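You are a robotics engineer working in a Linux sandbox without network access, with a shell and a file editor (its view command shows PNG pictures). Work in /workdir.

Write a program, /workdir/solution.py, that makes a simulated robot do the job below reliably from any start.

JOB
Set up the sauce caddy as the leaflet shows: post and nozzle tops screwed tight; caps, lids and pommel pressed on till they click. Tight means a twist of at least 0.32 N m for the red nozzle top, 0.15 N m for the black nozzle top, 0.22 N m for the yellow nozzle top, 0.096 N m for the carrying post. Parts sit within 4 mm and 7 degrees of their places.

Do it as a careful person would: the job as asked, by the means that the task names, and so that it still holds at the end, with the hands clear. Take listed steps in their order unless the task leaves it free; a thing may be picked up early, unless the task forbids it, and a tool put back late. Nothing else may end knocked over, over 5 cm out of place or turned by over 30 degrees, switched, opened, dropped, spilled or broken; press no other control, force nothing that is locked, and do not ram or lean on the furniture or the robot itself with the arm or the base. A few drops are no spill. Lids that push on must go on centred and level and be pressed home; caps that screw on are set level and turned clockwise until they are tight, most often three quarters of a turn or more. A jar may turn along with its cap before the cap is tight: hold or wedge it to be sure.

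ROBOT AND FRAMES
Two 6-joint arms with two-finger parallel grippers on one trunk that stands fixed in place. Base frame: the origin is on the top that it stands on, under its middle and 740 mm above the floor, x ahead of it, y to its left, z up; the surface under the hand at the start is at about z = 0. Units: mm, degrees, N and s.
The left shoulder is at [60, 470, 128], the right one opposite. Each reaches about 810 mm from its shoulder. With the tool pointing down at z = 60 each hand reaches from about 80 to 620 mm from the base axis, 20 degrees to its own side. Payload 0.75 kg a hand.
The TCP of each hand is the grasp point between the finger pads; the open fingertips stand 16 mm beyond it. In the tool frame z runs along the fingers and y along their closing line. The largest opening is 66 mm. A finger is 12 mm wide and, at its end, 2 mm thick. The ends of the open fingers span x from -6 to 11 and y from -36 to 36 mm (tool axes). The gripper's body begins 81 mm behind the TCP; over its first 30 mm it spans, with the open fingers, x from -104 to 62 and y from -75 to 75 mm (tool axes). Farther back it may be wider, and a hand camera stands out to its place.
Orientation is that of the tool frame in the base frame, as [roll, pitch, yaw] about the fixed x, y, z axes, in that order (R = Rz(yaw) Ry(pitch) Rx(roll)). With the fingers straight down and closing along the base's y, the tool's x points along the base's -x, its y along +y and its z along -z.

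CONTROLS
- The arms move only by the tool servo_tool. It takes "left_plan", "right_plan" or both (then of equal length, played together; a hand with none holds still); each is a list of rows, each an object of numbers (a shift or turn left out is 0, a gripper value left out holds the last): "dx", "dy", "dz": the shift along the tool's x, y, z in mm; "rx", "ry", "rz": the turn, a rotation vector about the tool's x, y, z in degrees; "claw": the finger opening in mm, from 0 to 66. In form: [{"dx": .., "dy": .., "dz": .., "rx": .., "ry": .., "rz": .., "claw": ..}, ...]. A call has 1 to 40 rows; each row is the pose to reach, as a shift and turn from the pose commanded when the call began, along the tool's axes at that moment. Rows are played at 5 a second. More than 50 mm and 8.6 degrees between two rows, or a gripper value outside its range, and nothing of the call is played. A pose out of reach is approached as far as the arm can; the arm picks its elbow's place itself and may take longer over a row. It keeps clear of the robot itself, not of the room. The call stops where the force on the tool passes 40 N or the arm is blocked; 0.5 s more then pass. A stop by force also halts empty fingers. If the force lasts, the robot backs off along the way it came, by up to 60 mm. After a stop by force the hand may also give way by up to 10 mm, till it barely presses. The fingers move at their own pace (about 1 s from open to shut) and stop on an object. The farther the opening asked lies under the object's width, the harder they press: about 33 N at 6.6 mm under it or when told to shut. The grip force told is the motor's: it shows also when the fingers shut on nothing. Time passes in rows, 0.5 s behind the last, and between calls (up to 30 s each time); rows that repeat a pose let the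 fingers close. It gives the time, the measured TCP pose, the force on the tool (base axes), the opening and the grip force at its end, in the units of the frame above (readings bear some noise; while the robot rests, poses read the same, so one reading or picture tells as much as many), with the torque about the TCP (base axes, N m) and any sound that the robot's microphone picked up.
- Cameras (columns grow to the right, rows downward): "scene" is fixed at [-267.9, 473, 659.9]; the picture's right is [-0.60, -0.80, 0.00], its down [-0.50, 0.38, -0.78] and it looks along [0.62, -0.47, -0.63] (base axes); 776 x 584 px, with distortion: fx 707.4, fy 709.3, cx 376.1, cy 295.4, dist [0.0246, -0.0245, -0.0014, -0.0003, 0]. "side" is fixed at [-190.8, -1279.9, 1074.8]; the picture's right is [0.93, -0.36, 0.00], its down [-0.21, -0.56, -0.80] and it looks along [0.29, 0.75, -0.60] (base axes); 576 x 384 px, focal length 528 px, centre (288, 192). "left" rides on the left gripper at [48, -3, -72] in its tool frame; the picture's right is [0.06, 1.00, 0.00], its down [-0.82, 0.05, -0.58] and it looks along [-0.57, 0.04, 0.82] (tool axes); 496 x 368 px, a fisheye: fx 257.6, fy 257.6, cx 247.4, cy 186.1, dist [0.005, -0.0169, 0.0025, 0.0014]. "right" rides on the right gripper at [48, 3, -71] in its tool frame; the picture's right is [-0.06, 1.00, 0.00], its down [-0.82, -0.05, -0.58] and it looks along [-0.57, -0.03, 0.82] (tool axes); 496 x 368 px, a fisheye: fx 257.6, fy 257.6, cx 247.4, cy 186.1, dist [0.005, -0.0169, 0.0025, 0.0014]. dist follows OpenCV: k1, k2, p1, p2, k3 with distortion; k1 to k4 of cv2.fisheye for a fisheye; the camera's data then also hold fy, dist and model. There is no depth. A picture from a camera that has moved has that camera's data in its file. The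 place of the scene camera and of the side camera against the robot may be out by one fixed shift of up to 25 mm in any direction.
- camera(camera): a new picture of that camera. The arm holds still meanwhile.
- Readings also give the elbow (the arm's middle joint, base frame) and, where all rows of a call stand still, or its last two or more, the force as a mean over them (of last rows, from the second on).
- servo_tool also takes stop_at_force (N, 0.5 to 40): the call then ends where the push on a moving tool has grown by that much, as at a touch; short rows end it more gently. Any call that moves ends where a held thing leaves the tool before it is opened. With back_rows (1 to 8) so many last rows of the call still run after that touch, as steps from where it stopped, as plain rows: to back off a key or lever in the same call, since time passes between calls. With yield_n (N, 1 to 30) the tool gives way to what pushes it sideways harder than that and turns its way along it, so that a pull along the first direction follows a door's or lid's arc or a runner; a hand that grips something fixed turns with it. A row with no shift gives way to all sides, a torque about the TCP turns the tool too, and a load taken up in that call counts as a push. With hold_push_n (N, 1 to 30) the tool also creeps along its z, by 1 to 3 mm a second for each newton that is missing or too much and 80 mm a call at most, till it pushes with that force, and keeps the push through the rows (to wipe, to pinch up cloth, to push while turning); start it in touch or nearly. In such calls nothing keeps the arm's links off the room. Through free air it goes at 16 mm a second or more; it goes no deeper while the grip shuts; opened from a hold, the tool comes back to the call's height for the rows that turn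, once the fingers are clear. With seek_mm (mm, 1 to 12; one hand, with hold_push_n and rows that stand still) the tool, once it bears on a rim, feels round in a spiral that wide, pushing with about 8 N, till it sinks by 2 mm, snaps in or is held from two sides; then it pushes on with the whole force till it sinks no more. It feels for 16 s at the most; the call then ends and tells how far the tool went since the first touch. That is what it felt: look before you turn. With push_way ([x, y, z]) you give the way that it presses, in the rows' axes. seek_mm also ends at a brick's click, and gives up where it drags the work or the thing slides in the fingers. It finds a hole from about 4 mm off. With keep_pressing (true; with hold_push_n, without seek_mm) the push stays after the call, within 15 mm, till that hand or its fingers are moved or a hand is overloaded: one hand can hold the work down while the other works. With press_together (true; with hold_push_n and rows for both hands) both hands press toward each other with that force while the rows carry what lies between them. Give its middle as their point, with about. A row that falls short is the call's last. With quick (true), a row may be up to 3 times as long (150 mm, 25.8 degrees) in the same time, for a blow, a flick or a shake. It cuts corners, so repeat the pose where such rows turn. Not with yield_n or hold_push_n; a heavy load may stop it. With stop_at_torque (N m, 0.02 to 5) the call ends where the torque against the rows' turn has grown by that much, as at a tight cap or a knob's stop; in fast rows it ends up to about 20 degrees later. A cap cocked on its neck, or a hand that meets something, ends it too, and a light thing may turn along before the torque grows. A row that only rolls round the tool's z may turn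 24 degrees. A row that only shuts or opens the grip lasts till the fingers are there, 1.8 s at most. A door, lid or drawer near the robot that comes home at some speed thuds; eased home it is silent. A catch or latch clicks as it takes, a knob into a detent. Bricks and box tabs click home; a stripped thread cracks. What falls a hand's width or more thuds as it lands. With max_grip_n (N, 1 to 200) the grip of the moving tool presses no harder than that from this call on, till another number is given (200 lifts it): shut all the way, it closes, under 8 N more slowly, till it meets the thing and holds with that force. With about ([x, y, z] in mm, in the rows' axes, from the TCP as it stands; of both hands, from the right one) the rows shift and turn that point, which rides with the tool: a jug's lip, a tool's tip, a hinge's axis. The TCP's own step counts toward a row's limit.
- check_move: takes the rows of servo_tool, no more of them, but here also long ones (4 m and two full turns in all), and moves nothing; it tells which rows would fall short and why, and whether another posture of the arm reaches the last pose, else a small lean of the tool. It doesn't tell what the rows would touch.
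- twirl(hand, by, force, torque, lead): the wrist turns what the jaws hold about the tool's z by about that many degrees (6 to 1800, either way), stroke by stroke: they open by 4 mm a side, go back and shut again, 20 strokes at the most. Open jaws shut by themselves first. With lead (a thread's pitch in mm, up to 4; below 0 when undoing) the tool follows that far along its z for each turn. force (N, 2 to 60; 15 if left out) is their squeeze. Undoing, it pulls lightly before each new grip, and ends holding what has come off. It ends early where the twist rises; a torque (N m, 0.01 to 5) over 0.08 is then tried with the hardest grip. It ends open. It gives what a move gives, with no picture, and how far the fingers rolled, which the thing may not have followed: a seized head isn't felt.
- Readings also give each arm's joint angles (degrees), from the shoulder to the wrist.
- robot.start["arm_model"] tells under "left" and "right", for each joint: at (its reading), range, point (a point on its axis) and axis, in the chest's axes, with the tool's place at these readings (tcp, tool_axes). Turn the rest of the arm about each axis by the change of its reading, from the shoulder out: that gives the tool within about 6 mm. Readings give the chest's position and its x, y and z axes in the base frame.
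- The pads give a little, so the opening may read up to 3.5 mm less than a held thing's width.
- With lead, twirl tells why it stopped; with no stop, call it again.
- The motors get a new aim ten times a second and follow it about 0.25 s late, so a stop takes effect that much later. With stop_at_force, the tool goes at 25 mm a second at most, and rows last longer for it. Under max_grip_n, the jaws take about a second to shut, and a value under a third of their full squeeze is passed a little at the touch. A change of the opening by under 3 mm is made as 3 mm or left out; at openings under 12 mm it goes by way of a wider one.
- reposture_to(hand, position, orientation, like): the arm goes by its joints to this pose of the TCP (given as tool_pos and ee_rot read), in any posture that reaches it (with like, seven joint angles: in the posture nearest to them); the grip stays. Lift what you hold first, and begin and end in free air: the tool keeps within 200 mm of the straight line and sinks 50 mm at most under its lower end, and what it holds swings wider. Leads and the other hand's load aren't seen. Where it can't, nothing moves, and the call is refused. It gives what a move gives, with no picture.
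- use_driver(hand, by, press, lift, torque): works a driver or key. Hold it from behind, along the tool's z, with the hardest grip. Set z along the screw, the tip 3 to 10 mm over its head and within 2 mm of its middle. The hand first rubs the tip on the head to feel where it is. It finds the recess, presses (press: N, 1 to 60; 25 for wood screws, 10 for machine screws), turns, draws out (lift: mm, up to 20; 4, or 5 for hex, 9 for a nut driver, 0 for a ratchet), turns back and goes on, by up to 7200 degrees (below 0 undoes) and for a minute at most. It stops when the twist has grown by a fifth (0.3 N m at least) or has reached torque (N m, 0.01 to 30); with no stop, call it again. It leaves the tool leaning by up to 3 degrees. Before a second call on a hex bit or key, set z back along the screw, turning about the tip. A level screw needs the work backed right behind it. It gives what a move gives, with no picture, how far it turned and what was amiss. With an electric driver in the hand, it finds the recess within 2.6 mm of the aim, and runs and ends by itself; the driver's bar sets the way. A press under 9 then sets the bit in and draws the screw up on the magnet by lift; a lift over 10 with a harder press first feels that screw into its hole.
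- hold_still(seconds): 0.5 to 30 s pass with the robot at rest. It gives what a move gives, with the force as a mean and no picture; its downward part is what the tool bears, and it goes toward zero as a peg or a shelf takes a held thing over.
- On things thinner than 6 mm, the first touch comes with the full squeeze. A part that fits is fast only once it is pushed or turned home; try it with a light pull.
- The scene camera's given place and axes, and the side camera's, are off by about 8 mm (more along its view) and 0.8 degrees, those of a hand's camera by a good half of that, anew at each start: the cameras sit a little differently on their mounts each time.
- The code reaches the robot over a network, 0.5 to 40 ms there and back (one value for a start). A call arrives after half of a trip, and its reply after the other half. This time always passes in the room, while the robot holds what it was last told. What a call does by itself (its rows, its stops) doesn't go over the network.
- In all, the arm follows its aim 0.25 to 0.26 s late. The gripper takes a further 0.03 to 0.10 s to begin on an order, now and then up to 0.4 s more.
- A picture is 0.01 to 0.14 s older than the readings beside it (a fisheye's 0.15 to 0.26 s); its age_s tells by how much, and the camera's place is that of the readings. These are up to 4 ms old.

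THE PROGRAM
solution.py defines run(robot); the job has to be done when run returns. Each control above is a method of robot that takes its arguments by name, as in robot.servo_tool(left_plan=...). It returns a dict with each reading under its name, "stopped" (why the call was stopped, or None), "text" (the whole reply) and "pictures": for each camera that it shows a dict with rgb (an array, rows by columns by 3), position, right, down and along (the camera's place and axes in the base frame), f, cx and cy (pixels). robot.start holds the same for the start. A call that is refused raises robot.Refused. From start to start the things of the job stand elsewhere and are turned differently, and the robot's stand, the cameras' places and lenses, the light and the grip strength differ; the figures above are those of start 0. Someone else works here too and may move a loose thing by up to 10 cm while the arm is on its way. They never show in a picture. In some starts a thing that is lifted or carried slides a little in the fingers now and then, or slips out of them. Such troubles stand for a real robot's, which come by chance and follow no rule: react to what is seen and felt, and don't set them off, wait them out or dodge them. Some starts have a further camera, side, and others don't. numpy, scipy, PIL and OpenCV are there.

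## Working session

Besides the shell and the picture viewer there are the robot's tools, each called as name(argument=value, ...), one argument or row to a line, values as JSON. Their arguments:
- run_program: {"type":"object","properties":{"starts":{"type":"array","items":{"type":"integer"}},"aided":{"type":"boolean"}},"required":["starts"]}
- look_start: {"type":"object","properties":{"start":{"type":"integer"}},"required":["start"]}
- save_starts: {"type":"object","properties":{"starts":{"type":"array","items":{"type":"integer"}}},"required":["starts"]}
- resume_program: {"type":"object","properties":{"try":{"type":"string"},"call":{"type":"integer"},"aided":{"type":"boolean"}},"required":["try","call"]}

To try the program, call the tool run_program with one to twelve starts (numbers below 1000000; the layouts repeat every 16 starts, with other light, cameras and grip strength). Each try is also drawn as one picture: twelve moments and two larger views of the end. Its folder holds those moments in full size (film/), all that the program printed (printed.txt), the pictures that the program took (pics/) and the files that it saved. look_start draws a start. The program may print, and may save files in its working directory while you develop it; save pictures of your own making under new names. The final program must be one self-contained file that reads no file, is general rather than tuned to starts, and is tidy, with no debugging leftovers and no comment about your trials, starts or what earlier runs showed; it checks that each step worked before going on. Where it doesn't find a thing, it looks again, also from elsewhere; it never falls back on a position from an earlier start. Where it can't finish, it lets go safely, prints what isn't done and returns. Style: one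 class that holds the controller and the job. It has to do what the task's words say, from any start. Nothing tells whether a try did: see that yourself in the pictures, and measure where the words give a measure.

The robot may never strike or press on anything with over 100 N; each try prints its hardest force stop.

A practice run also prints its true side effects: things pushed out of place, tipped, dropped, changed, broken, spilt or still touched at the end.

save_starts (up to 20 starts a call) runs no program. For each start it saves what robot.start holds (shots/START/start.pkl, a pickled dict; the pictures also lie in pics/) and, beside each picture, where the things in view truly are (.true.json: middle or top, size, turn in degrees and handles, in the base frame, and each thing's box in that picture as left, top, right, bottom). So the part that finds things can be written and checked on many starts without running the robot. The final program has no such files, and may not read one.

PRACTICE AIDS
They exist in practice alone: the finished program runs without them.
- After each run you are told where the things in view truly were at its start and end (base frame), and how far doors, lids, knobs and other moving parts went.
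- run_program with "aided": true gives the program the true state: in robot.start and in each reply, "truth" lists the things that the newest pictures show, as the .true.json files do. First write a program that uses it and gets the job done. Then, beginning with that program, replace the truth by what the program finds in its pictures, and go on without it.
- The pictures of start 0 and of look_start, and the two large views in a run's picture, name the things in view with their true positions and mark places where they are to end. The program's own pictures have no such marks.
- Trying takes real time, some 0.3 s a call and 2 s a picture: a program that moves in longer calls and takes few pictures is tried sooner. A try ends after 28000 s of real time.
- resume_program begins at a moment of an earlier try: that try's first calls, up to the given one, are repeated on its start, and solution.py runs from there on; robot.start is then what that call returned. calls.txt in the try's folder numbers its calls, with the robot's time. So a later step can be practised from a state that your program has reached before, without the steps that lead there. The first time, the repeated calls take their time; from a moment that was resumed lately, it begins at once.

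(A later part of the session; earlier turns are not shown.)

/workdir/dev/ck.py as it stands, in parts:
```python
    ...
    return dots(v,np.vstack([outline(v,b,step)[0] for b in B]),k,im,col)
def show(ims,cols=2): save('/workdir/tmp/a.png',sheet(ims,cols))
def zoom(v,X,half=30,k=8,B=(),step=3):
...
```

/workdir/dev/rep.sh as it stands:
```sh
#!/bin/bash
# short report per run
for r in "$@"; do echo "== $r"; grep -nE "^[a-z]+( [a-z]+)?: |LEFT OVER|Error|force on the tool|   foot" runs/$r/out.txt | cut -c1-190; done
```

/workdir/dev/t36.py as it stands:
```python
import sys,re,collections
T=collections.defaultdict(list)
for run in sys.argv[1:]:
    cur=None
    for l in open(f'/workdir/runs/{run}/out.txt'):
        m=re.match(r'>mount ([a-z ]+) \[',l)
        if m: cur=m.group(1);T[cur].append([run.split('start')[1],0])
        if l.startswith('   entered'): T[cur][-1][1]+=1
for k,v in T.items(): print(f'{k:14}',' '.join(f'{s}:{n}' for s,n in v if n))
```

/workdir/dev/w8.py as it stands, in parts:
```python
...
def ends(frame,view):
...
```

run_program(
  starts=[33,34,35,36,37,38,39,40,41,42,43,44],
  aided=true,
)

```text
start 33: the program ran to its end; ended at 1055 s after 734 calls; force stops 0; side effects: none; picture: runs/043_start33/film.png
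truly, at the start (base frame, mm): red squeeze bottle middle [482.0, 394.0, 57.0], turned -78.0 degrees; black squeeze bottle middle [397.0, 240.0, 66.0], turned 70.0 degrees; yellow squeeze bottle middle [227.0, 295.0, 66.0], turned -90.0 degrees; green relish pot middle [407.0, -275.0, 31.0], turned -90.0 degrees; relish spoon middle [427.0, 60.0, 60.0], turned -90.0 degrees; orange relish pot middle [219.0, -283.0, 31.0], turned -68.0 degrees; relish spoon middle [427.0, 10.0, 60.0], turned -90.0 degrees; blue relish pot middle [317.0, -275.0, 31.0], turned -90.0 degrees; relish spoon middle [427.0, -40.0, 60.0], turned -90.0 degrees; red nozzle top middle [319.0, 408.0, 22.0], turned -179.0 degrees; red tip cap middle [296.0, 174.0, 16.0], turned -54.0 degrees; black nozzle top middle [109.0, 347.0, 22.0], turned -60.0 degrees; black tip cap middle [423.0, 114.0, 16.0], turned 13.0 degrees; yellow nozzle top middle [317.0, 218.0, 31.0], turned -90.0 degrees; yellow tip cap middle [353.0, 126.0, 16.0], turned 113.0 degrees; green pot lid middle [227.0, -375.0, 15.0], turned -90.0 degrees
truly, at the end (base frame, mm): red squeeze bottle middle [328.0, 63.0, 72.0], turned 59.0 degrees; black squeeze bottle middle [325.0, -15.0, 72.0], turned -151.0 degrees; yellow squeeze bottle middle [327.0, -94.0, 72.0], turned 57.0 degrees; green relish pot middle [227.0, 64.0, 37.0], turned -45.0 degrees; relish spoon middle [332.0, -172.0, 66.0], turned -92.0 degrees; orange relish pot middle [226.0, -16.0, 37.0], turned -52.0 degrees; relish spoon middle [276.0, -174.0, 66.0], turned -91.0 degrees; blue relish pot middle [227.0, -96.0, 37.0], turned -60.0 degrees; relish spoon middle [222.0, -172.0, 66.0], turned -91.0 degrees; red nozzle top middle [328.0, 63.0, 138.0],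 turned -40.0 degrees; red tip cap middle [328.0, 63.0, 156.0], turned 73.0 degrees; black nozzle top middle [325.0, -15.0, 138.0], turned -101.0 degrees; black tip cap middle [325.0, -15.0, 156.0], turned 53.0 degrees; yellow nozzle top middle [327.0, -94.0, 138.0], turned 45.0 degrees; yellow tip cap middle [327.0, -94.0, 156.0], turned 68.0 degrees; green pot lid middle [227.0, 64.0, 56.0], turned -45.0 degrees

start 34: the program ran to its end; ended at 1412 s after 1074 calls; force stops 0; side effects: none; picture: runs/043_start34/film.png
truly, at the start (base frame, mm): red squeeze bottle middle [317.0, 295.0, 66.0], turned -90.0 degrees; black squeeze bottle middle [407.0, 295.0, 66.0], turned -90.0 degrees; yellow squeeze bottle middle [227.0, 295.0, 66.0], turned -90.0 degrees; green relish pot middle [407.0, -275.0, 31.0], turned -90.0 degrees; relish spoon middle [427.0, 60.0, 60.0], turned -90.0 degrees; orange relish pot middle [206.0, -275.0, 31.0], turned -29.0 degrees; relish spoon middle [427.0, 10.0, 60.0], turned -90.0 degrees; blue relish pot middle [307.0, -279.0, 31.0], turned 85.0 degrees; relish spoon middle [427.0, -40.0, 60.0], turned -90.0 degrees; red nozzle top middle [471.0, 391.0, 22.0], turned -168.0 degrees; red tip cap middle [135.0, 124.0, 7.0], turned -67.0 degrees; black nozzle top middle [17.0, 196.0, 22.0], turned 119.0 degrees; black tip cap middle [337.0, 237.0, 16.0], turned -51.0 degrees; yellow nozzle top middle [391.0, 146.0, 31.0], turned -31.0 degrees; yellow tip cap middle [355.0, 365.0, 7.0], turned 19.0 degrees; green pot lid middle [269.0, -470.0, 6.0], turned -6.0 degrees
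truly, at the end (base frame, mm): red squeeze bottle middle [328.0, 64.0, 72.0], turned 89.0 degrees; black squeeze bottle middle [326.0, -16.0, 72.0], turned 27.0 degrees; yellow squeeze bottle middle [326.0, -97.0, 72.0], turned 180.0 degrees; green relish pot middle [227.0, 63.0, 37.0], turned -43.0 degrees; relish spoon middle [331.0, -172.0, 66.0], turned -92.0 degrees; orange relish pot middle [227.0, -15.0, 37.0], turned -14.0 degrees; relish spoon middle [276.0, -173.0, 66.0], turned -92.0 degrees; blue relish pot middle [227.0, -97.0, 37.0], turned 115.0 degrees; relish spoon middle [221.0, -172.0, 66.0], turned -92.0 degrees; red nozzle top middle [328.0, 64.0, 138.0], turned -14.0 degrees; red tip cap middle [328.0, 64.0, 156.0], turned 24.0 degrees; black nozzle top middle [326.0, -16.0, 138.0], turned -16.0 degrees; black tip cap middle [326.0, -16.0, 156.0], turned 8.0 degrees; yellow nozzle top middle [326.0, -97.0, 138.0], turned -141.0 degrees; yellow tip cap middle [326.0, -97.0, 156.0], turned -85.0 degrees; green pot lid middle [227.0, 63.0, 56.0], turned 70.0 degrees

start 35: the program ran to its end; ended at 1149 s after 814 calls; force stops 0; side effects: none; picture: runs/043_start35/film.png
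truly, at the start (base frame, mm): red squeeze bottle middle [338.0, 280.0, 66.0], turned -161.0 degrees; black squeeze bottle middle [411.0, 390.0, 57.0], turned 178.0 degrees; yellow squeeze bottle middle [171.0, 373.0, 57.0], turned 17.0 degrees; green relish pot middle [438.0, -296.0, 31.0], turned -137.0 degrees; relish spoon middle [427.0, 60.0, 60.0], turned -90.0 degrees; orange relish pot middle [230.0, -250.0, 31.0], turned -111.0 degrees; relish spoon middle [427.0, 10.0, 60.0], turned -90.0 degrees; blue relish pot middle [304.0, -305.0, 31.0], turned 79.0 degrees; relish spoon middle [427.0, -40.0, 60.0], turned -90.0 degrees; red nozzle top middle [407.0, 218.0, 31.0], turned -90.0 degrees; red tip cap middle [199.0, 141.0, 16.0], turned -91.0 degrees; black nozzle top middle [132.0, 224.0, 22.0], turned 100.0 degrees; black tip cap middle [419.0, 109.0, 16.0], turned -55.0 degrees; yellow nozzle top middle [349.0, 384.0, 22.0], turned -96.0 degrees; yellow tip cap middle [400.0, -21.0, 16.0], turned 20.0 degrees; green pot lid middle [212.0, -388.0, 15.0], turned -62.0 degrees
truly, at the end (base frame, mm): red squeeze bottle middle [327.0, 66.0, 72.0], turned -1.0 degrees; black squeeze bottle middle [326.0, -14.0, 72.0], turned 28.0 degrees; yellow squeeze bottle middle [327.0, -92.0, 72.0], turned -151.0 degrees; green relish pot middle [225.0, 66.0, 37.0], turned -93.0 degrees; relish spoon middle [333.0, -169.0, 66.0], turned -92.0 degrees; orange relish pot middle [226.0, -14.0, 37.0], turned -78.0 degrees; relish spoon middle [278.0, -170.0, 66.0], turned -90.0 degrees; blue relish pot middle [226.0, -95.0, 37.0], turned 112.0 degrees; relish spoon middle [223.0, -171.0, 66.0], turned -92.0 degrees; red nozzle top middle [327.0, 66.0, 138.0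], turned 72.0 degrees; red tip cap middle [327.0, 66.0, 156.0], turned 132.0 degrees; black nozzle top middle [326.0, -14.0, 138.0], turned -2.0 degrees; black tip cap middle [326.0, -14.0, 156.0], turned 76.0 degrees; yellow nozzle top middle [327.0, -92.0, 138.0], turned -11.0 degrees; yellow tip cap middle [327.0, -92.0, 156.0], turned -109.0 degrees; green pot lid middle [225.0, 66.0, 56.0], turned 132.0 degrees

start 36: the program ran to its end; ended at 1138 s after 780 calls; force stops 0; side effects: none; picture: runs/043_start36/film.png
truly, at the start (base frame, mm): red squeeze bottle middle [456.0, 383.0, 57.0], turned 64.0 degrees; black squeeze bottle middle [407.0, 295.0, 66.0], turned -90.0 degrees; yellow squeeze bottle middle [224.0, 367.0, 57.0], turned 129.0 degrees; green relish pot middle [385.0, -294.0, 31.0], turned 19.0 degrees; relish spoon middle [427.0, 60.0, 60.0], turned -90.0 degrees; orange relish pot middle [209.0, -277.0, 31.0], turned 119.0 degrees; relish spoon middle [427.0, 10.0, 60.0], turned -90.0 degrees; blue relish pot middle [298.0, -287.0, 31.0], turned 21.0 degrees; relish spoon middle [427.0, -40.0, 60.0], turned -90.0 degrees; red nozzle top middle [381.0, 209.0, 31.0], turned 64.0 degrees; red tip cap middle [193.0, 155.0, 16.0], turned 167.0 degrees; black nozzle top middle [207.0, 239.0, 31.0], turned -56.0 degrees; black tip cap middle [419.0, 130.0, 16.0], turned 92.0 degrees; yellow nozzle top middle [317.0, 218.0, 31.0], turned -90.0 degrees; yellow tip cap middle [438.0, 175.0, 16.0], turned 1.0 degrees; green pot lid middle [227.0, -375.0, 15.0], turned -90.0 degrees
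truly, at the end (base frame, mm): red squeeze bottle middle [327.0, 63.0, 72.0], turned -152.0 degrees; black squeeze bottle middle [326.0, -15.0, 72.0], turned 91.0 degrees; yellow squeeze bottle middle [326.0, -95.0, 72.0], turned -122.0 degrees; green relish pot middle [226.0, 65.0, 37.0], turned 65.0 degrees; relish spoon middle [332.0, -172.0, 66.0], turned -92.0 degrees; orange relish pot middle [226.0, -15.0, 37.0], turned 132.0 degrees; relish spoon middle [276.0, -173.0, 66.0], turned -92.0 degrees; blue relish pot middle [226.0, -97.0, 37.0], turned 51.0 degrees; relish spoon middle [222.0, -172.0, 66.0], turned -91.0 degrees; red nozzle top middle [327.0, 63.0, 138.0], turned -118.0 degrees; red tip cap middle [327.0, 63.0, 156.0], turned 160.0 degrees; black nozzle top middle [326.0, -15.0, 138.0], turned 99.0 degrees; black tip cap middle [326.0, -15.0, 156.0], turned 44.0 degrees; yellow nozzle top middle [326.0, -95.0, 138.0], turned 68.0 degrees; yellow tip cap middle [326.0, -95.0, 156.0], turned 11.0 degrees; green pot lid middle [226.0, 65.0, 56.0], turned -15.0 degrees

start 37: the program ran to its end; ended at 1091 s after 764 calls; force stops 0; side effects: none; picture: runs/043_start37/film.png
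truly, at the start (base frame, mm): red squeeze bottle middle [466.0, 82.0, 66.0], turned 5.0 degrees; black squeeze bottle middle [437.0, 213.0, 66.0], turned 178.0 degrees; yellow squeeze bottle middle [148.0, 287.0, 57.0], turned 16.0 degrees; green relish pot middle [457.0, -325.0, 31.0], turned -90.0 degrees; relish spoon middle [477.0, 10.0, 60.0], turned -90.0 degrees; orange relish pot middle [277.0, -325.0, 31.0], turned -90.0 degrees; relish spoon middle [477.0, -40.0, 60.0], turned -90.0 degrees; blue relish pot middle [367.0, -325.0, 31.0], turned -90.0 degrees; relish spoon middle [477.0, -90.0, 60.0], turned -90.0 degrees; red nozzle top middle [422.0, 148.0, 31.0], turned -90.0 degrees; red tip cap middle [207.0, 126.0, 7.0], turned 1.0 degrees; black nozzle top middle [277.0, 168.0, 31.0], turned -90.0 degrees; black tip cap middle [373.0, 327.0, 7.0], turned -118.0 degrees; yellow nozzle top middle [367.0, 168.0, 31.0], turned -90.0 degrees; yellow tip cap middle [489.0, 145.0, 16.0], turned 85.0 degrees; green pot lid middle [277.0, -425.0, 15.0], turned -90.0 degrees
truly, at the end (base frame, mm): red squeeze bottle middle [376.0, 14.0, 72.0], turned 179.0 degrees; black squeeze bottle middle [377.0, -65.0, 72.0], turned -17.0 degrees; yellow squeeze bottle middle [377.0, -146.0, 72.0], turned 147.0 degrees; green relish pot middle [277.0, 15.0, 37.0], turned -45.0 degrees; relish spoon middle [381.0, -223.0, 66.0], turned -91.0 degrees; orange relish pot middle [276.0, -64.0, 37.0], turned -62.0 degrees; relish spoon middle [326.0, -222.0, 66.0], turned -92.0 degrees; blue relish pot middle [276.0, -147.0, 37.0], turned -60.0 degrees; relish spoon middle [272.0, -222.0, 66.0], turned -92.0 degrees; red nozzle top middle [376.0, 14.0, 138.0], turned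 89.0 degrees; red tip cap middle [376.0, 14.0, 156.0], turned 105.0 degrees; black nozzle top middle [377.0, -65.0, 138.0], turned 152.0 degrees; black tip cap middle [377.0, -65.0, 156.0], turned 105.0 degrees; yellow nozzle top middle [377.0, -146.0, 138.0], turned 33.0 degrees; yellow tip cap middle [377.0, -146.0, 156.0], turned -68.0 degrees; green pot lid middle [277.0, 15.0, 56.0], turned -29.0 degrees

start 38: the program ran to its end; ended at 1144 s after 812 calls; force stops 0; side effects: none; picture: runs/043_start38/film.png
truly, at the start (base frame, mm): red squeeze bottle middle [464.0, 210.0, 66.0], turned -161.0 degrees; black squeeze bottle middle [443.0, 389.0, 57.0], turned 23.0 degrees; yellow squeeze bottle middle [168.0, 360.0, 57.0], turned -119.0 degrees; green relish pot middle [449.0, -280.0, 31.0], turned 158.0 degrees; relish spoon middle [477.0, 60.0, 60.0], turned -90.0 degrees; orange relish pot middle [277.0, -275.0, 31.0], turned -90.0 degrees; relish spoon middle [477.0, 10.0, 60.0], turned -90.0 degrees; blue relish pot middle [367.0, -275.0, 31.0], turned -90.0 degrees; relish spoon middle [477.0, -40.0, 60.0], turned -90.0 degrees; red nozzle top middle [455.0, 285.0, 31.0], turned -124.0 degrees; red tip cap middle [247.0, 138.0, 16.0], turned 36.0 degrees; black nozzle top middle [265.0, 373.0, 22.0], turned 116.0 degrees; black tip cap middle [436.0, 18.0, 16.0], turned -103.0 degrees; yellow nozzle top middle [390.0, 235.0, 31.0], turned -96.0 degrees; yellow tip cap middle [482.0, 113.0, 16.0], turned 134.0 degrees; green pot lid middle [198.0, -424.0, 6.0], turned -3.0 degrees
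truly, at the end (base frame, mm): red squeeze bottle middle [376.0, 63.0, 72.0], turned 0.0 degrees; black squeeze bottle middle [373.0, -16.0, 72.0], turned -72.0 degrees; yellow squeeze bottle middle [375.0, -94.0, 72.0], turned 30.0 degrees; green relish pot middle [275.0, 64.0, 37.0], turned -156.0 degrees; relish spoon middle [378.0, -175.0, 66.0], turned -91.0 degrees; orange relish pot middle [275.0, -15.0, 37.0], turned -75.0 degrees; relish spoon middle [325.0, -173.0, 66.0], turned -92.0 degrees; blue relish pot middle [275.0, -95.0, 37.0], turned -61.0 degrees; relish spoon middle [269.0, -173.0, 66.0], turned -92.0 degrees; red nozzle top middle [376.0, 63.0, 138.0], turned 29.0 degrees; red tip cap middle [376.0, 63.0, 156.0], turned -3.0 degrees; black nozzle top middle [373.0, -16.0, 138.0], turned 92.0 degrees; black tip cap middle [373.0, -16.0, 156.0], turned 105.0 degrees; yellow nozzle top middle [375.0, -94.0, 138.0], turned 26.0 degrees; yellow tip cap middle [375.0, -94.0, 156.0], turned 65.0 degrees; green pot lid middle [275.0, 64.0, 56.0], turned 177.0 degrees

start 39: the program ran to its end; ended at 1098 s after 720 calls; force stops 0; side effects: none; picture: runs/043_start39/film.png
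truly, at the start (base frame, mm): red squeeze bottle middle [291.0, 338.0, 66.0], turned -91.0 degrees; black squeeze bottle middle [425.0, 443.0, 57.0], turned -120.0 degrees; yellow squeeze bottle middle [78.0, 249.0, 57.0], turned 150.0 degrees; green relish pot middle [357.0, -225.0, 31.0], turned -90.0 degrees; relish spoon middle [377.0, 110.0, 60.0], turned -90.0 degrees; orange relish pot middle [164.0, -204.0, 31.0], turned -143.0 degrees; relish spoon middle [377.0, 60.0, 60.0], turned -90.0 degrees; blue relish pot middle [267.0, -225.0, 31.0], turned -90.0 degrees; relish spoon middle [377.0, 10.0, 60.0], turned -90.0 degrees; red nozzle top middle [330.0, 221.0, 31.0], turned 174.0 degrees; red tip cap middle [115.0, 153.0, 9.0], turned -133.0 degrees; black nozzle top middle [182.0, 422.0, 22.0], turned -93.0 degrees; black tip cap middle [290.0, 289.0, 16.0], turned 125.0 degrees; yellow nozzle top middle [364.0, 327.0, 31.0], turned -114.0 degrees; yellow tip cap middle [404.0, 375.0, 16.0], turned 152.0 degrees; green pot lid middle [-36.0, -303.0, 6.0], turned -173.0 degrees
truly, at the end (base frame, mm): red squeeze bottle middle [275.0, 116.0, 72.0], turned 59.0 degrees; black squeeze bottle middle [276.0, 38.0, 72.0], turned 75.0 degrees; yellow squeeze bottle middle [277.0, -41.0, 72.0], turned -31.0 degrees; green relish pot middle [173.0, 115.0, 37.0], turned -48.0 degrees; relish spoon middle [281.0, -119.0, 66.0], turned -92.0 degrees; orange relish pot middle [174.0, 35.0, 37.0], turned -129.0 degrees; relish spoon middle [228.0, -120.0, 66.0], turned -92.0 degrees; blue relish pot middle [177.0, -45.0, 37.0], turned -74.0 degrees; relish spoon middle [173.0, -120.0, 66.0], turned -91.0 degrees; red nozzle top middle [275.0, 116.0, 138.0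], turned -15.0 degrees; red tip cap middle [275.0, 116.0, 156.0], turned -73.0 degrees; black nozzle top middle [276.0, 38.0, 138.0], turned 162.0 degrees; black tip cap middle [276.0, 38.0, 156.0], turned 133.0 degrees; yellow nozzle top middle [277.0, -41.0, 138.0], turned -98.0 degrees; yellow tip cap middle [277.0, -41.0, 156.0], turned 52.0 degrees; green pot lid middle [173.0, 115.0, 56.0], turned -40.0 degrees

start 40: the program ran to its end; ended at 1100 s after 752 calls; force stops 0; side effects: none; picture: runs/043_start40/film.png
truly, at the start (base frame, mm): red squeeze bottle middle [511.0, 345.0, 57.0], turned -141.0 degrees; black squeeze bottle middle [458.0, 261.0, 66.0], turned 0.0 degrees; yellow squeeze bottle middle [285.0, 197.0, 66.0], turned -32.0 degrees; green relish pot middle [457.0, -325.0, 31.0], turned -90.0 degrees; relish spoon middle [477.0, 10.0, 60.0], turned -90.0 degrees; orange relish pot middle [268.0, -349.0, 31.0], turned 170.0 degrees; relish spoon middle [477.0, -40.0, 60.0], turned -90.0 degrees; blue relish pot middle [367.0, -325.0, 31.0], turned -90.0 degrees; relish spoon middle [477.0, -90.0, 60.0], turned -90.0 degrees; red nozzle top middle [418.0, 341.0, 22.0], turned -172.0 degrees; red tip cap middle [182.0, 29.0, 7.0], turned -143.0 degrees; black nozzle top middle [112.0, 280.0, 22.0], turned -168.0 degrees; black tip cap middle [482.0, 65.0, 16.0], turned -45.0 degrees; yellow nozzle top middle [383.0, 137.0, 31.0], turned 104.0 degrees; yellow tip cap middle [370.0, 258.0, 16.0], turned 113.0 degrees; green pot lid middle [277.0, -425.0, 15.0], turned -90.0 degrees
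truly, at the end (base frame, mm): red squeeze bottle middle [377.0, 14.0, 72.0], turned -1.0 degrees; black squeeze bottle middle [376.0, -65.0, 72.0], turned 150.0 degrees; yellow squeeze bottle middle [378.0, -145.0, 72.0], turned -121.0 degrees; green relish pot middle [277.0, 15.0, 37.0], turned -45.0 degrees; relish spoon middle [382.0, -222.0, 66.0], turned -91.0 degrees; orange relish pot middle [276.0, -66.0, 37.0], turned -161.0 degrees; relish spoon middle [327.0, -221.0, 66.0], turned -91.0 degrees; blue relish pot middle [277.0, -145.0, 37.0], turned -60.0 degrees; relish spoon middle [273.0, -222.0, 66.0], turned -92.0 degrees; red nozzle top middle [377.0, 14.0, 138.0], turned -20.0 degrees; red tip cap middle [377.0, 14.0, 156.0], turned 143.0 degrees; black nozzle top middle [376.0, -65.0, 138.0], turned 158.0 degrees; black tip cap middle [376.0, -65.0, 156.0], turned 42.0 degrees; yellow nozzle top middle [378.0, -145.0, 138.0], turned 22.0 degrees; yellow tip cap middle [378.0, -145.0, 156.0], turned -21.0 degrees; green pot lid middle [277.0, 15.0, 56.0], turned -30.0 degrees

start 41: the program ran to its end; ended at 1163 s after 804 calls; force stops 0; side effects: none; picture: runs/043_start41/film.png
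truly, at the start (base frame, mm): red squeeze bottle middle [408.0, 342.0, 66.0], turned 178.0 degrees; black squeeze bottle middle [434.0, 445.0, 57.0], turned -15.0 degrees; yellow squeeze bottle middle [89.0, 269.0, 57.0], turned 154.0 degrees; green relish pot middle [407.0, -225.0, 31.0], turned -90.0 degrees; relish spoon middle [427.0, 110.0, 60.0], turned -90.0 degrees; orange relish pot middle [227.0, -225.0, 31.0], turned -90.0 degrees; relish spoon middle [427.0, 60.0, 60.0], turned -90.0 degrees; blue relish pot middle [323.0, -244.0, 31.0], turned 83.0 degrees; relish spoon middle [427.0, 10.0, 60.0], turned -90.0 degrees; red nozzle top middle [401.0, 205.0, 31.0], turned -17.0 degrees; red tip cap middle [146.0, 223.0, 7.0], turned -85.0 degrees; black nozzle top middle [224.0, 286.0, 31.0], turned -91.0 degrees; black tip cap middle [323.0, 411.0, 7.0], turned -5.0 degrees; yellow nozzle top middle [329.0, 221.0, 31.0], turned -97.0 degrees; yellow tip cap middle [453.0, 178.0, 16.0], turned 174.0 degrees; green pot lid middle [225.0, -313.0, 15.0], turned 52.0 degrees
truly, at the end (base frame, mm): red squeeze bottle middle [324.0, 118.0, 72.0], turned -30.0 degrees; black squeeze bottle middle [323.0, 39.0, 72.0], turned 108.0 degrees; yellow squeeze bottle middle [324.0, -41.0, 72.0], turned 27.0 degrees; green relish pot middle [222.0, 117.0, 37.0], turned -59.0 degrees; relish spoon middle [330.0, -119.0, 66.0], turned -92.0 degrees; orange relish pot middle [223.0, 37.0, 37.0], turned 15.0 degrees; relish spoon middle [276.0, -118.0, 66.0], turned -92.0 degrees; blue relish pot middle [224.0, -43.0, 37.0], turned 97.0 degrees; relish spoon middle [220.0, -119.0, 66.0], turned -91.0 degrees; red nozzle top middle [324.0, 118.0, 138.0], turned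 159.0 degrees; red tip cap middle [324.0, 118.0, 156.0], turned 84.0 degrees; black nozzle top middle [323.0, 39.0, 138.0], turned 93.0 degrees; black tip cap middle [323.0, 39.0, 156.0], turned 82.0 degrees; yellow nozzle top middle [324.0, -41.0, 138.0], turned 140.0 degrees; yellow tip cap middle [324.0, -41.0, 156.0], turned 123.0 degrees; green pot lid middle [222.0, 117.0, 56.0], turned 112.0 degrees

start 42: the program ran to its end; ended at 1075 s after 741 calls; force stops 0; side effects: none; picture: runs/043_start42/film.png
truly, at the start (base frame, mm): red squeeze bottle middle [476.0, 393.0, 57.0], turned -156.0 degrees; black squeeze bottle middle [431.0, 245.0, 66.0], turned -123.0 degrees; yellow squeeze bottle middle [141.0, 250.0, 57.0], turned 120.0 degrees; green relish pot middle [393.0, -280.0, 31.0], turned -7.0 degrees; relish spoon middle [427.0, 60.0, 60.0], turned -90.0 degrees; orange relish pot middle [227.0, -275.0, 31.0], turned -90.0 degrees; relish spoon middle [427.0, 10.0, 60.0], turned -90.0 degrees; blue relish pot middle [317.0, -275.0, 31.0], turned -90.0 degrees; relish spoon middle [427.0, -40.0, 60.0], turned -90.0 degrees; red nozzle top middle [345.0, 288.0, 31.0], turned -80.0 degrees; red tip cap middle [143.0, 49.0, 7.0], turned 19.0 degrees; black nozzle top middle [227.0, 218.0, 31.0], turned -90.0 degrees; black tip cap middle [315.0, 373.0, 7.0], turned 158.0 degrees; yellow nozzle top middle [317.0, 218.0, 31.0], turned -90.0 degrees; yellow tip cap middle [391.0, 172.0, 16.0], turned -68.0 degrees; green pot lid middle [227.0, -392.0, 15.0], turned -22.0 degrees
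truly, at the end (base frame, mm): red squeeze bottle middle [323.0, 67.0, 72.0], turned -11.0 degrees; black squeeze bottle middle [326.0, -13.0, 72.0], turned -1.0 degrees; yellow squeeze bottle middle [325.0, -91.0, 72.0], turned -62.0 degrees; green relish pot middle [223.0, 66.0, 37.0], turned 36.0 degrees; relish spoon middle [332.0, -170.0, 66.0], turned -91.0 degrees; orange relish pot middle [224.0, -15.0, 37.0], turned -73.0 degrees; relish spoon middle [276.0, -171.0, 66.0], turned -92.0 degrees; blue relish pot middle [226.0, -95.0, 37.0], turned -61.0 degrees; relish spoon middle [223.0, -171.0, 66.0], turned -92.0 degrees; red nozzle top middle [323.0, 67.0, 138.0], turned 84.0 degrees; red tip cap middle [323.0, 67.0, 156.0], turned -79.0 degrees; black nozzle top middle [326.0, -13.0, 138.0], turned 77.0 degrees; black tip cap middle [326.0, -13.0, 156.0], turned 74.0 degrees; yellow nozzle top middle [325.0, -91.0, 138.0], turned 77.0 degrees; yellow tip cap middle [325.0, -91.0, 156.0], turned 21.0 degrees; green pot lid middle [223.0, 66.0, 56.0], turned 52.0 degrees

start 43: the program ran to its end; ended at 1014 s after 723 calls; force stops 0; side effects: none; picture: runs/043_start43/film.png
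truly, at the start (base frame, mm): red squeeze bottle middle [368.0, 385.0, 66.0], turned -143.0 degrees; black squeeze bottle middle [471.0, 478.0, 57.0], turned 119.0 degrees; yellow squeeze bottle middle [100.0, 318.0, 57.0], turned 86.0 degrees; green relish pot middle [412.0, -148.0, 31.0], turned -79.0 degrees; relish spoon middle [427.0, 160.0, 60.0], turned -90.0 degrees; orange relish pot middle [227.0, -175.0, 31.0], turned -90.0 degrees; relish spoon middle [427.0, 110.0, 60.0], turned -90.0 degrees; blue relish pot middle [317.0, -175.0, 31.0], turned -90.0 degrees; relish spoon middle [427.0, 60.0, 60.0], turned -90.0 degrees; red nozzle top middle [407.0, 318.0, 31.0], turned -90.0 degrees; red tip cap middle [205.0, 271.0, 16.0], turned 56.0 degrees; black nozzle top middle [256.0, 393.0, 31.0], turned -68.0 degrees; black tip cap middle [432.0, 379.0, 16.0], turned -70.0 degrees; yellow nozzle top middle [317.0, 318.0, 31.0], turned -90.0 degrees; yellow tip cap middle [333.0, 249.0, 16.0], turned -164.0 degrees; green pot lid middle [45.0, -314.0, 6.0], turned -86.0 degrees
truly, at the end (base frame, mm): red squeeze bottle middle [327.0, 164.0, 72.0], turned 58.0 degrees; black squeeze bottle middle [326.0, 86.0, 72.0], turned -32.0 degrees; yellow squeeze bottle middle [327.0, 4.0, 72.0], turned -30.0 degrees; green relish pot middle [226.0, 164.0, 37.0], turned -34.0 degrees; relish spoon middle [332.0, -72.0, 66.0], turned -92.0 degrees; orange relish pot middle [226.0, 85.0, 37.0], turned -91.0 degrees; relish spoon middle [276.0, -71.0, 66.0], turned -92.0 degrees; blue relish pot middle [226.0, 3.0, 37.0], turned -41.0 degrees; relish spoon middle [222.0, -72.0, 66.0], turned -93.0 degrees; red nozzle top middle [327.0, 164.0, 138.0], turned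 118.0 degrees; red tip cap middle [327.0, 164.0, 156.0], turned 84.0 degrees; black nozzle top middle [326.0, 86.0, 138.0], turned 174.0 degrees; black tip cap middle [326.0, 86.0, 156.0], turned 149.0 degrees; yellow nozzle top middle [327.0, 4.0, 138.0], turned 43.0 degrees; yellow tip cap middle [327.0, 4.0, 156.0], turned 143.0 degrees; green pot lid middle [226.0, 164.0, 56.0], turned 33.0 degrees

start 44: the program ran to its end; ended at 1052 s after 763 calls; force stops 0; side effects: none; picture: runs/043_start44/film.png
truly, at the start (base frame, mm): red squeeze bottle middle [520.0, 445.0, 57.0], turned -170.0 degrees; black squeeze bottle middle [436.0, 441.0, 57.0], turned 146.0 degrees; yellow squeeze bottle middle [165.0, 248.0, 57.0], turned -111.0 degrees; green relish pot middle [457.0, -225.0, 31.0], turned -90.0 degrees; relish spoon middle [477.0, 110.0, 60.0], turned -90.0 degrees; orange relish pot middle [277.0, -225.0, 31.0], turned -90.0 degrees; relish spoon middle [477.0, 60.0, 60.0], turned -90.0 degrees; blue relish pot middle [367.0, -225.0, 31.0], turned -90.0 degrees; relish spoon middle [477.0, 10.0, 60.0], turned -90.0 degrees; red nozzle top middle [371.0, 324.0, 31.0], turned 96.0 degrees; red tip cap middle [203.0, 192.0, 7.0], turned 80.0 degrees; black nozzle top middle [167.0, 357.0, 22.0], turned -174.0 degrees; black tip cap middle [410.0, 190.0, 16.0], turned 5.0 degrees; yellow nozzle top middle [390.0, 264.0, 31.0], turned -3.0 degrees; yellow tip cap middle [365.0, 424.0, 7.0], turned 75.0 degrees; green pot lid middle [122.0, -330.0, 6.0], turned 32.0 degrees
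truly, at the end (base frame, mm): red squeeze bottle middle [376.0, 113.0, 72.0], turned 110.0 degrees; black squeeze bottle middle [376.0, 33.0, 72.0], turned 29.0 degrees; yellow squeeze bottle middle [375.0, -46.0, 72.0], turned 30.0 degrees; green relish pot middle [275.0, 113.0, 37.0], turned -57.0 degrees; relish spoon middle [380.0, -124.0, 66.0], turned -91.0 degrees; orange relish pot middle [274.0, 33.0, 37.0], turned 15.0 degrees; relish spoon middle [326.0, -122.0, 66.0], turned -92.0 degrees; blue relish pot middle [275.0, -46.0, 37.0], turned -61.0 degrees; relish spoon middle [269.0, -125.0, 66.0], turned -92.0 degrees; red nozzle top middle [376.0, 113.0, 138.0], turned 38.0 degrees; red tip cap middle [376.0, 113.0, 156.0], turned 150.0 degrees; black nozzle top middle [376.0, 33.0, 138.0], turned -143.0 degrees; black tip cap middle [376.0, 33.0, 156.0], turned 113.0 degrees; yellow nozzle top middle [375.0, -46.0, 138.0], turned 81.0 degrees; yellow tip cap middle [375.0, -46.0, 156.0], turned 48.0 degrees; green pot lid middle [275.0, 113.0, 56.0], turned 170.0 degrees
```

```bash
cd /workdir; R=$(ls runs | grep ^043); dev/rep.sh $R; python dev/t36.py $R | cut -c1-200; ls runs/043_start33/film
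```

```text
== 043_start33
94:   foot [ 3.4 -2.2  3.6]
156:yellow nozzle: the yellow nozzle is not where it was
392:LEFT OVER [] plate <[-0.1  0.6  0. ] z[ 0.   0.  57.3]> -0.11
== 043_start34
54:black cap: the black cap is not where it was
62:black cap: the black cap is not where it was
123:post: the post does not go in
158:post: the post does not go in
172:   foot [ 0.1 -0.   0.9]
478:LEFT OVER [] plate <[-0.3 -0.3  0. ] z[ 0.   0.  57.3]> 0.03
== 043_start35
85:   foot [ 2.8 -2.1  3.5]
147:yellow nozzle: the yellow nozzle is not where it was
394:LEFT OVER [] plate <[-0.5  1.9  0. ] z[ 0.   0.  57.3]> 0.46
== 043_start36
87:   foot [0.2 0.  0. ]
375:LEFT OVER [] plate <[-0.3 -0.4  0. ] z[ 0.   0.  57.3]> -0.18
== 043_start37
60:   foot [ 0.4 -1.3  0.7]
373:LEFT OVER [] plate <[-0.9 -0.6  0. ] z[ 0.   0.  57.3]> -0.05
== 043_start38
85:   foot [-0.1 -0.6  2.6]
381:LEFT OVER [] plate <[-2.4 -0.9  0. ] z[ 0.   0.  57.3]> -0.04
== 043_start39
25:yellow cap: the yellow cap is not where it was
33:yellow cap: the yellow cap is not where it was
41:yellow cap: the yellow cap is not where it was
58:   foot [-0.7  0.1  1.9]
384:LEFT OVER [] plate <[-1.4  2.1  0. ] z[ 0.   0.  57.3]> 0.77
== 043_start40
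30:yellow cap: the yellow cap is not where it was
48:black cap: the black cap is not where it was
55:black cap: the black cap is not where it was
86:   foot [0.9 0.7 2. ]
394:LEFT OVER [] plate <[-0.3  0.5  0. ] z[ 0.   0.  57.3]> 0.27
== 043_start41
81:   foot [-0.4 -0.3  3.2]
396:LEFT OVER [] plate <[-2.8  3.4  0. ] z[ 0.   0.  57.3]> 0.65
== 043_start42
97:   foot [ 0.  -0.1  1.9]
263:orange pot: the orange pot is not where it was
383:LEFT OVER [] plate <[-1.6  1.9  0. ] z[ 0.   0.  57.3]> 0.83
== 043_start43
33:yellow cap: the yellow cap is not where it was
75:   foot [-0.6 -0.4  1.7]
362:LEFT OVER [] plate <[-0.5  0.1  0. ] z[ 0.   0.  57.3]> 0.07
== 043_start44
77:   foot [-0.2  0.   2.2]
138:yellow nozzle: the yellow nozzle is not where it was
385:LEFT OVER [] plate <[-1.4 -0.8  0. ] z[ 0.   0.  57.3]> 0.03
post           33:1 34:12 34:12 34:1 35:1 36:1 37:1 38:2 39:1 40:1 41:2 42:1 43:1 44:1
yellow bottle  33:1 34:1 35:1 36:1 37:1 38:1 39:1 40:1 41:1 42:1 43:1 44:1
black bottle   33:1 34:2 35:1 36:1 37:1 38:1 39:1 40:1 41:1 42:1 43:1 44:1
red bottle     33:1 34:1 35:1 36:1 37:1 38:2 39:1 40:1 41:1 42:1 43:1 44:1
yellow nozzle  33:1 34:1 35:1 36:1 37:1 38:1 39:1 40:2 41:3 42:1 43:2 44:2
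black nozzle   33:1 34:3 35:1 36:1 37:1 38:1 39:2 40:2 41:1 42:1 43:1 44:2
red nozzle     33:1 34:1 35:1 36:2 37:4 38:1 39:1 40:1 41:1 42:1 43:1 44:1
yellow cap     33:1 34:1 35:1 36:1 37:1 38:3 39:1 40:1 41:1 42:1 43:1 44:2
black cap      33:1 34:1 35:1 36:1 37:1 38:1 39:1 40:1 41:1 42:1 43:1 44:1
red cap        33:1 34:1 35:2 36:1 37:1 38:1 39:1 40:1 41:1 42:1 43:1 44:1
green pot      33:1 34:1 35:2 36:1 37:2 38:1 39:1 40:1 41:1 42:1 43:1 44:1
orange pot     33:1 34:1 35:1 36:1 37:1 38:1 39:1 40:1 41:1 42:1 43:1 44:1
blue pot       33:1 34:1 35:1 36:1 37:1 38:1 39:1 40:1 41:1 42:1 43:1 44:1
green lid      33:1 34:2 35:2 36:1 37:1 38:2 39:2 40:1 41:1 42:1 43:1 44:1
orange lid     33:1 34:1 35:1 36:1 37:1 38:1 39:1 40:1 41:1 42:1 43:1 44:2
blue lid       33:2 34:1 35:1 36:1 37:1 38:1 39:1 40:1 41:1 42:1 43:1 44:2
first spoon    33:1 34:1 35:1 36:2 37:1 38:1 39:1 40:1 41:1 42:1 43:1 44:1
second spoon   33:1 34:1 35:1 36:1 37:1 38:1 39:1 40:1 41:1 42:1 43:1 44:1
third spoon    33:1 34:1 35:3 36:1 37:1 38:1 39:1 40:1 41:1 42:1 43:1 44:2
pommel         33:1 34:1 35:1 36:1 37:1 38:1 39:1 40:1 41:1 42:1 43:1 44:1
00_0s.png
01_41s.png
02_84s.png
03_136s.png
04_192s.png
05_272s.png
06_338s.png
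07_466s.png
08_647s.png
09_798s.png
10_937s.png
11_1055s.png
```

```bash
cd /workdir
cat > dev/ends.py <<'EOF'
"crops of the last film frame round the caddy"
import sys,glob,cv2,numpy as np
ims=[]
for r in sys.argv[1:]:
    im=cv2.imread(sorted(glob.glob(f'/workdir/runs/{r}/film/*.png'))[-1]);hsv=cv2.cvtColor(im,cv2.COLOR_BGR2HSV)
    m=cv2.inRange(hsv,(98,110,50),(120,255,255));m[:,:150]=0;m[:,-150:]=0
    n,l,s,c=cv2.connectedComponentsWithStats(m);H,W=m.shape
    k=1+np.argmax(s[1:,4]*np.exp(-np.hypot(c[1:,0]-W*.48,c[1:,1]-H*.55)/60)) if n>1 else 0
    x,y=(c[k]+[35,-15]) if n>1 else (W/2,H/2)
    z=cv2.resize(cv2.getRectSubPix(im,(170,170),(float(x),float(y))),(476,476),interpolation=cv2.INTER_CUBIC)
    cv2.putText(z,r,(5,20),0,.7,(0,255,255),2);ims.append(z)
while len(ims)%4: ims.append(0*ims[0])
cv2.imwrite('/workdir/tmp/a.png',np.vstack([np.hstack(ims[i:i+4]) for i in range(0,len(ims),4)]))
EOF
python dev/ends.py $(ls runs | grep ^043); sed -n 88,176p runs/043_start34/out.txt | cut -c1-150
```

```text
take red cap -> True  [130]
  check_hold left -> 0.71 <[ 5.2  0.  17. ] z[-45.7  -0.  -34.6]> [132]
  refit red cap -> True 0.93 <[-62.4 205.3   8.9] z[-0.   0.  57.3]> [136]
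set_down left -> None  [136]
inspect red cap -> None <[-62.4 205.3   8.9] z[-0.   0.  57.3]> [136]
>mount post [136] t=258.0
  >take post {cost=3.00 hand=right grip=<[  0.4   0.4 118.5] z[  0.    0.  -57.3]> gap=40.00 goal=<[-0. -0. 18.] z[ 0.   0.  57.3]>} [136] t=258.0
    refit post -> True 0.63 <[150.6 -54.7   9.1] z[-0.2  0.1 57.3]> [139]
    refit post -> True 0.60 <[151.2 -54.4   9.2] z[-0.3 -0.  57.3]> [141]
  take post -> True  [143]
  check_hold right -> 0.68 <[ -3.   -0.3 116.6] z[  2.6   0.2 -57.2]> [145]
   entered [0. 0. 0.] [ 0.   0.2 16.9] [ 0.2  0.9 11.8]
  check_hold right -> 0.69 <[ -2.2  -0.4 116.4] z[  2.2   0.2 -57.3]> [153]
   entered [ 0.  -0.8  0. ] [ 0.4 -0.5 16.4] [ 1.   1.9 11.9]
  check_hold right -> 0.66 <[ -1.3  -0.5 116.7] z[  1.7   0.3 -57.3]> [159]
   entered [-2.5  0.   0. ] [-3.2 -0.3 15.8] [ 1.   2.9 11.8]
  check_hold right -> 0.64 <[ -0.4  -0.5 116.8] z[  1.4   0.3 -57.3]> [169]
   entered [0.8 2.5 0. ] [ 0.4  1.9 15.3] [ 2.5  2.4 12. ]
  check_hold right -> 0.63 <[  2.2  -0.4 116.6] z[  0.3   0.3 -57.3]> [176]
   entered [ 0.8 -2.5  0. ] [ 0.9 -2.1 15.2] [ 1.2  0.7 12. ]
  check_hold right -> 0.68 <[  2.2  -0.4 116.3] z[  0.4   0.3 -57.3]> [181]
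   entered [3.3 0.8 0. ] [ 3.   0.6 15.4] [ 0.9  2.2 12.4]
  check_hold right -> 0.74 <[  3.4  -0.3 116.1] z[ -0.2   0.2 -57.3]> [186]
   entered [-1.7  3.3  0. ] [-0.9  4.  16.8] [ 1.6  2.5 12.1]
  check_hold right -> 0.78 <[  4.9  -0.6 115.5] z[ -1.1   0.4 -57.3]> [196]
   entered [-1.7 -3.3  0. ] [-2.5 -5.5 14.9] [ 0.2  2.3 12.2]
  check_hold right -> 0.80 <[  4.4  -0.6 115.4] z[ -0.8   0.4 -57.3]> [206]
   entered [-1.7 -2.5  0. ] [-2.2 -2.6 16.2] [ 0.2  1.4 12.9]
  check_hold right -> 0.74 <[  6.4  -0.4 114.9] z[ -2.2   0.2 -57.3]> [215]
   entered [-3.3  1.7  0. ] [-3.2  1.3 16.8] [ 1.5  3.7 13.3]
  check_hold right -> 0.81 <[  6.6  -0.6 114.8] z[ -2.5   0.3 -57.2]> [222]
   entered [ 2.5 -3.3  0. ] [ 2.2 -2.7 16.1] [ 1.9  3.8 13.4]
  check_hold right -> 0.80 <[ 10.   -0.2 114.6] z[ -4.3   0.1 -57.1]> [228]
   entered [3.3 3.3 0. ] [ 3.4  3.8 14.9] [ 1.   2.6 13.3]
!mount post Trouble('the post does not go in') [232]
post: the post does not go in
>recover post [232] t=343.1
MARK trouble232 call 232 t=343.1
  find post -> None <[150. -55.   9.] z[ 0.   0.  57.3]> [262]
recover post -> None  [262]
>mount post [262] t=376.2
  >take post {cost=2.78 hand=right grip=<[  0.4   0.4 118.5] z[  0.    0.  -57.3]> gap=40.00 goal=<[-0. -0. 18.] z[ 0.   0.  57.3]>} [262] t=376.2
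    refit post -> True 0.66 <[150.5 -55.1   8.9] z[-0.  -0.1 57.3]> [264]
    refit post -> True 0.60 <[151.2 -54.3   8.9] z[ 0.  -0.1 57.3]> [266]
  take post -> True  [269]
  check_hold right -> 0.57 <[  4.2   0.9 118.2] z[ -1.8  -0.4 -57.3]> [271]
   entered [0. 0. 0.] [-0.  -0.1 16.9] [ 2.8  5.4 10.9]
  check_hold right -> 0.61 <[  5.1   0.4 118.3] z[ -2.2  -0.1 -57.3]> [282]
   entered [0. 0. 0.] [-0.1 -0.6 16.7] [1.3 2.7 7. ]
  check_hold right -> 0.61 <[  6.8  -0.1 118. ] z[ -2.9   0.1 -57.2]> [289]
   entered [0.  2.5 0. ] [-0.5  3.  15.5] [ 0.3  4.3 11. ]
  check_hold right -> 0.61 <[  8.5  -0.4 117.7] z[ -3.6   0.3 -57.2]> [296]
   entered [2.5 0.  0. ] [ 2.1  0.4 15.7] [ 2.9  5.8 10.6]
  check_hold right -> 0.65 <[  7.3  -0.  117.6] z[ -2.1   0.  -57.3]> [305]
   entered [-2.5 -0.8  0. ] [-2.7 -1.6 14.9] [-0.4  1.3 11.2]
  check_hold right -> 0.68 <[  8.   -0.1 117.5] z[ -2.2   0.1 -57.3]> [315]
   entered [ 1.7 -3.3  0. ] [-0.1 -4.1 17. ] [ 1.2  1.5 11.1]
  check_hold right -> 0.68 <[ 12.    0.1 117. ] z[ -4.1  -0.1 -57.2]> [325]
   entered [-3.3  1.7  0. ] [-2.3  2.4 17.5] [-0.3  1.6 11.2]
  check_hold right -> 0.66 <[ 12.1   0.1 117. ] z[ -4.3  -0.1 -57.1]> [335]
   entered [ 3.3 -1.7  0. ] [ 3.5 -1.3 15.7] [ 1.3  1.8 11.3]
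  check_hold right -> 0.69 <[ 12.7   0.2 116.8] z[ -4.8  -0.1 -57.1]> [341]
   entered [2.5 3.3 0. ] [ 1.4  3.6 19.1] [ 2.3  4.3 11.2]
  check_hold right -> 0.75 <[ 16.2   0.3 116.1] z[ -6.6  -0.2 -56.9]> [351]
   entered [-4.2  0.   0. ] [-4.2  0.1 16.7] [ 0.9  3.2 11.6]
  check_hold right -> 0.80 <[ 19.2  -0.1 115.2] z[ -8.3   0.  -56.7]> [356]
   entered [ 1.7 -3.3  0. ] [ 2.4 -2.3 15.2] [ 0.4  0.6 12.3]
  check_hold right -> 0.81 <[ 18.8  -0.2 115. ] z[ -8.1   0.1 -56.7]> [366]
   entered [4.2 2.5 0. ] [ 4.   2.1 16.1] [ 2.7  3.9 12.1]
!mount post Trouble('the post does not go in') [369]
post: the post does not go in
>recover post [369] t=464.3
MARK trouble369 call 369 t=464.3
  find post -> None <[150. -55.   9.] z[ 0.   0.  57.3]> [384]
recover post -> None  [384]
>mount post [384] t=483.8
  >take post {cost=2.76 hand=right grip=<[  0.4  -0.2 118.5] z[  0.    0.  -57.3]> gap=40.00 goal=<[ 0.  0. 18.] z[ 0.   0.  57.3]>} [384] t=483.8
    refit post -> True 0.58 <[150.4 -55.1   9. ] z[ 0.2 -0.1 57.3]> [386]
    refit post -> True 0.61 <[150.8 -55.6   9.3] z[-0.   0.  57.3]> [389]
  take post -> True  [391]
  check_hold right -> 0.63 <[  0.7  -0.2 119.4] z[  0.1   0.  -57.3]> [393]
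   entered [0. 0. 0.] [-0.3  0.  16.7] [-0.1 -0.3  2.6]
   down [0.5 0.7 1.1]
  check_hold right -> 0.54 <[  0.8  -0.7 119.6] z[ -0.1   0.1 -57.3]> [400]
   foot [ 0.1 -0.   0.9]
  reach_round post -> right  [401]
   [430 servo_tool] stopped in row 25 (right hand): the torque grew by the amount asked; the commanded pose is now the measured one
   twists [ 0. 19. 16. 10. 19. 27. 22.]
MARK post call 444 t=587.1
```

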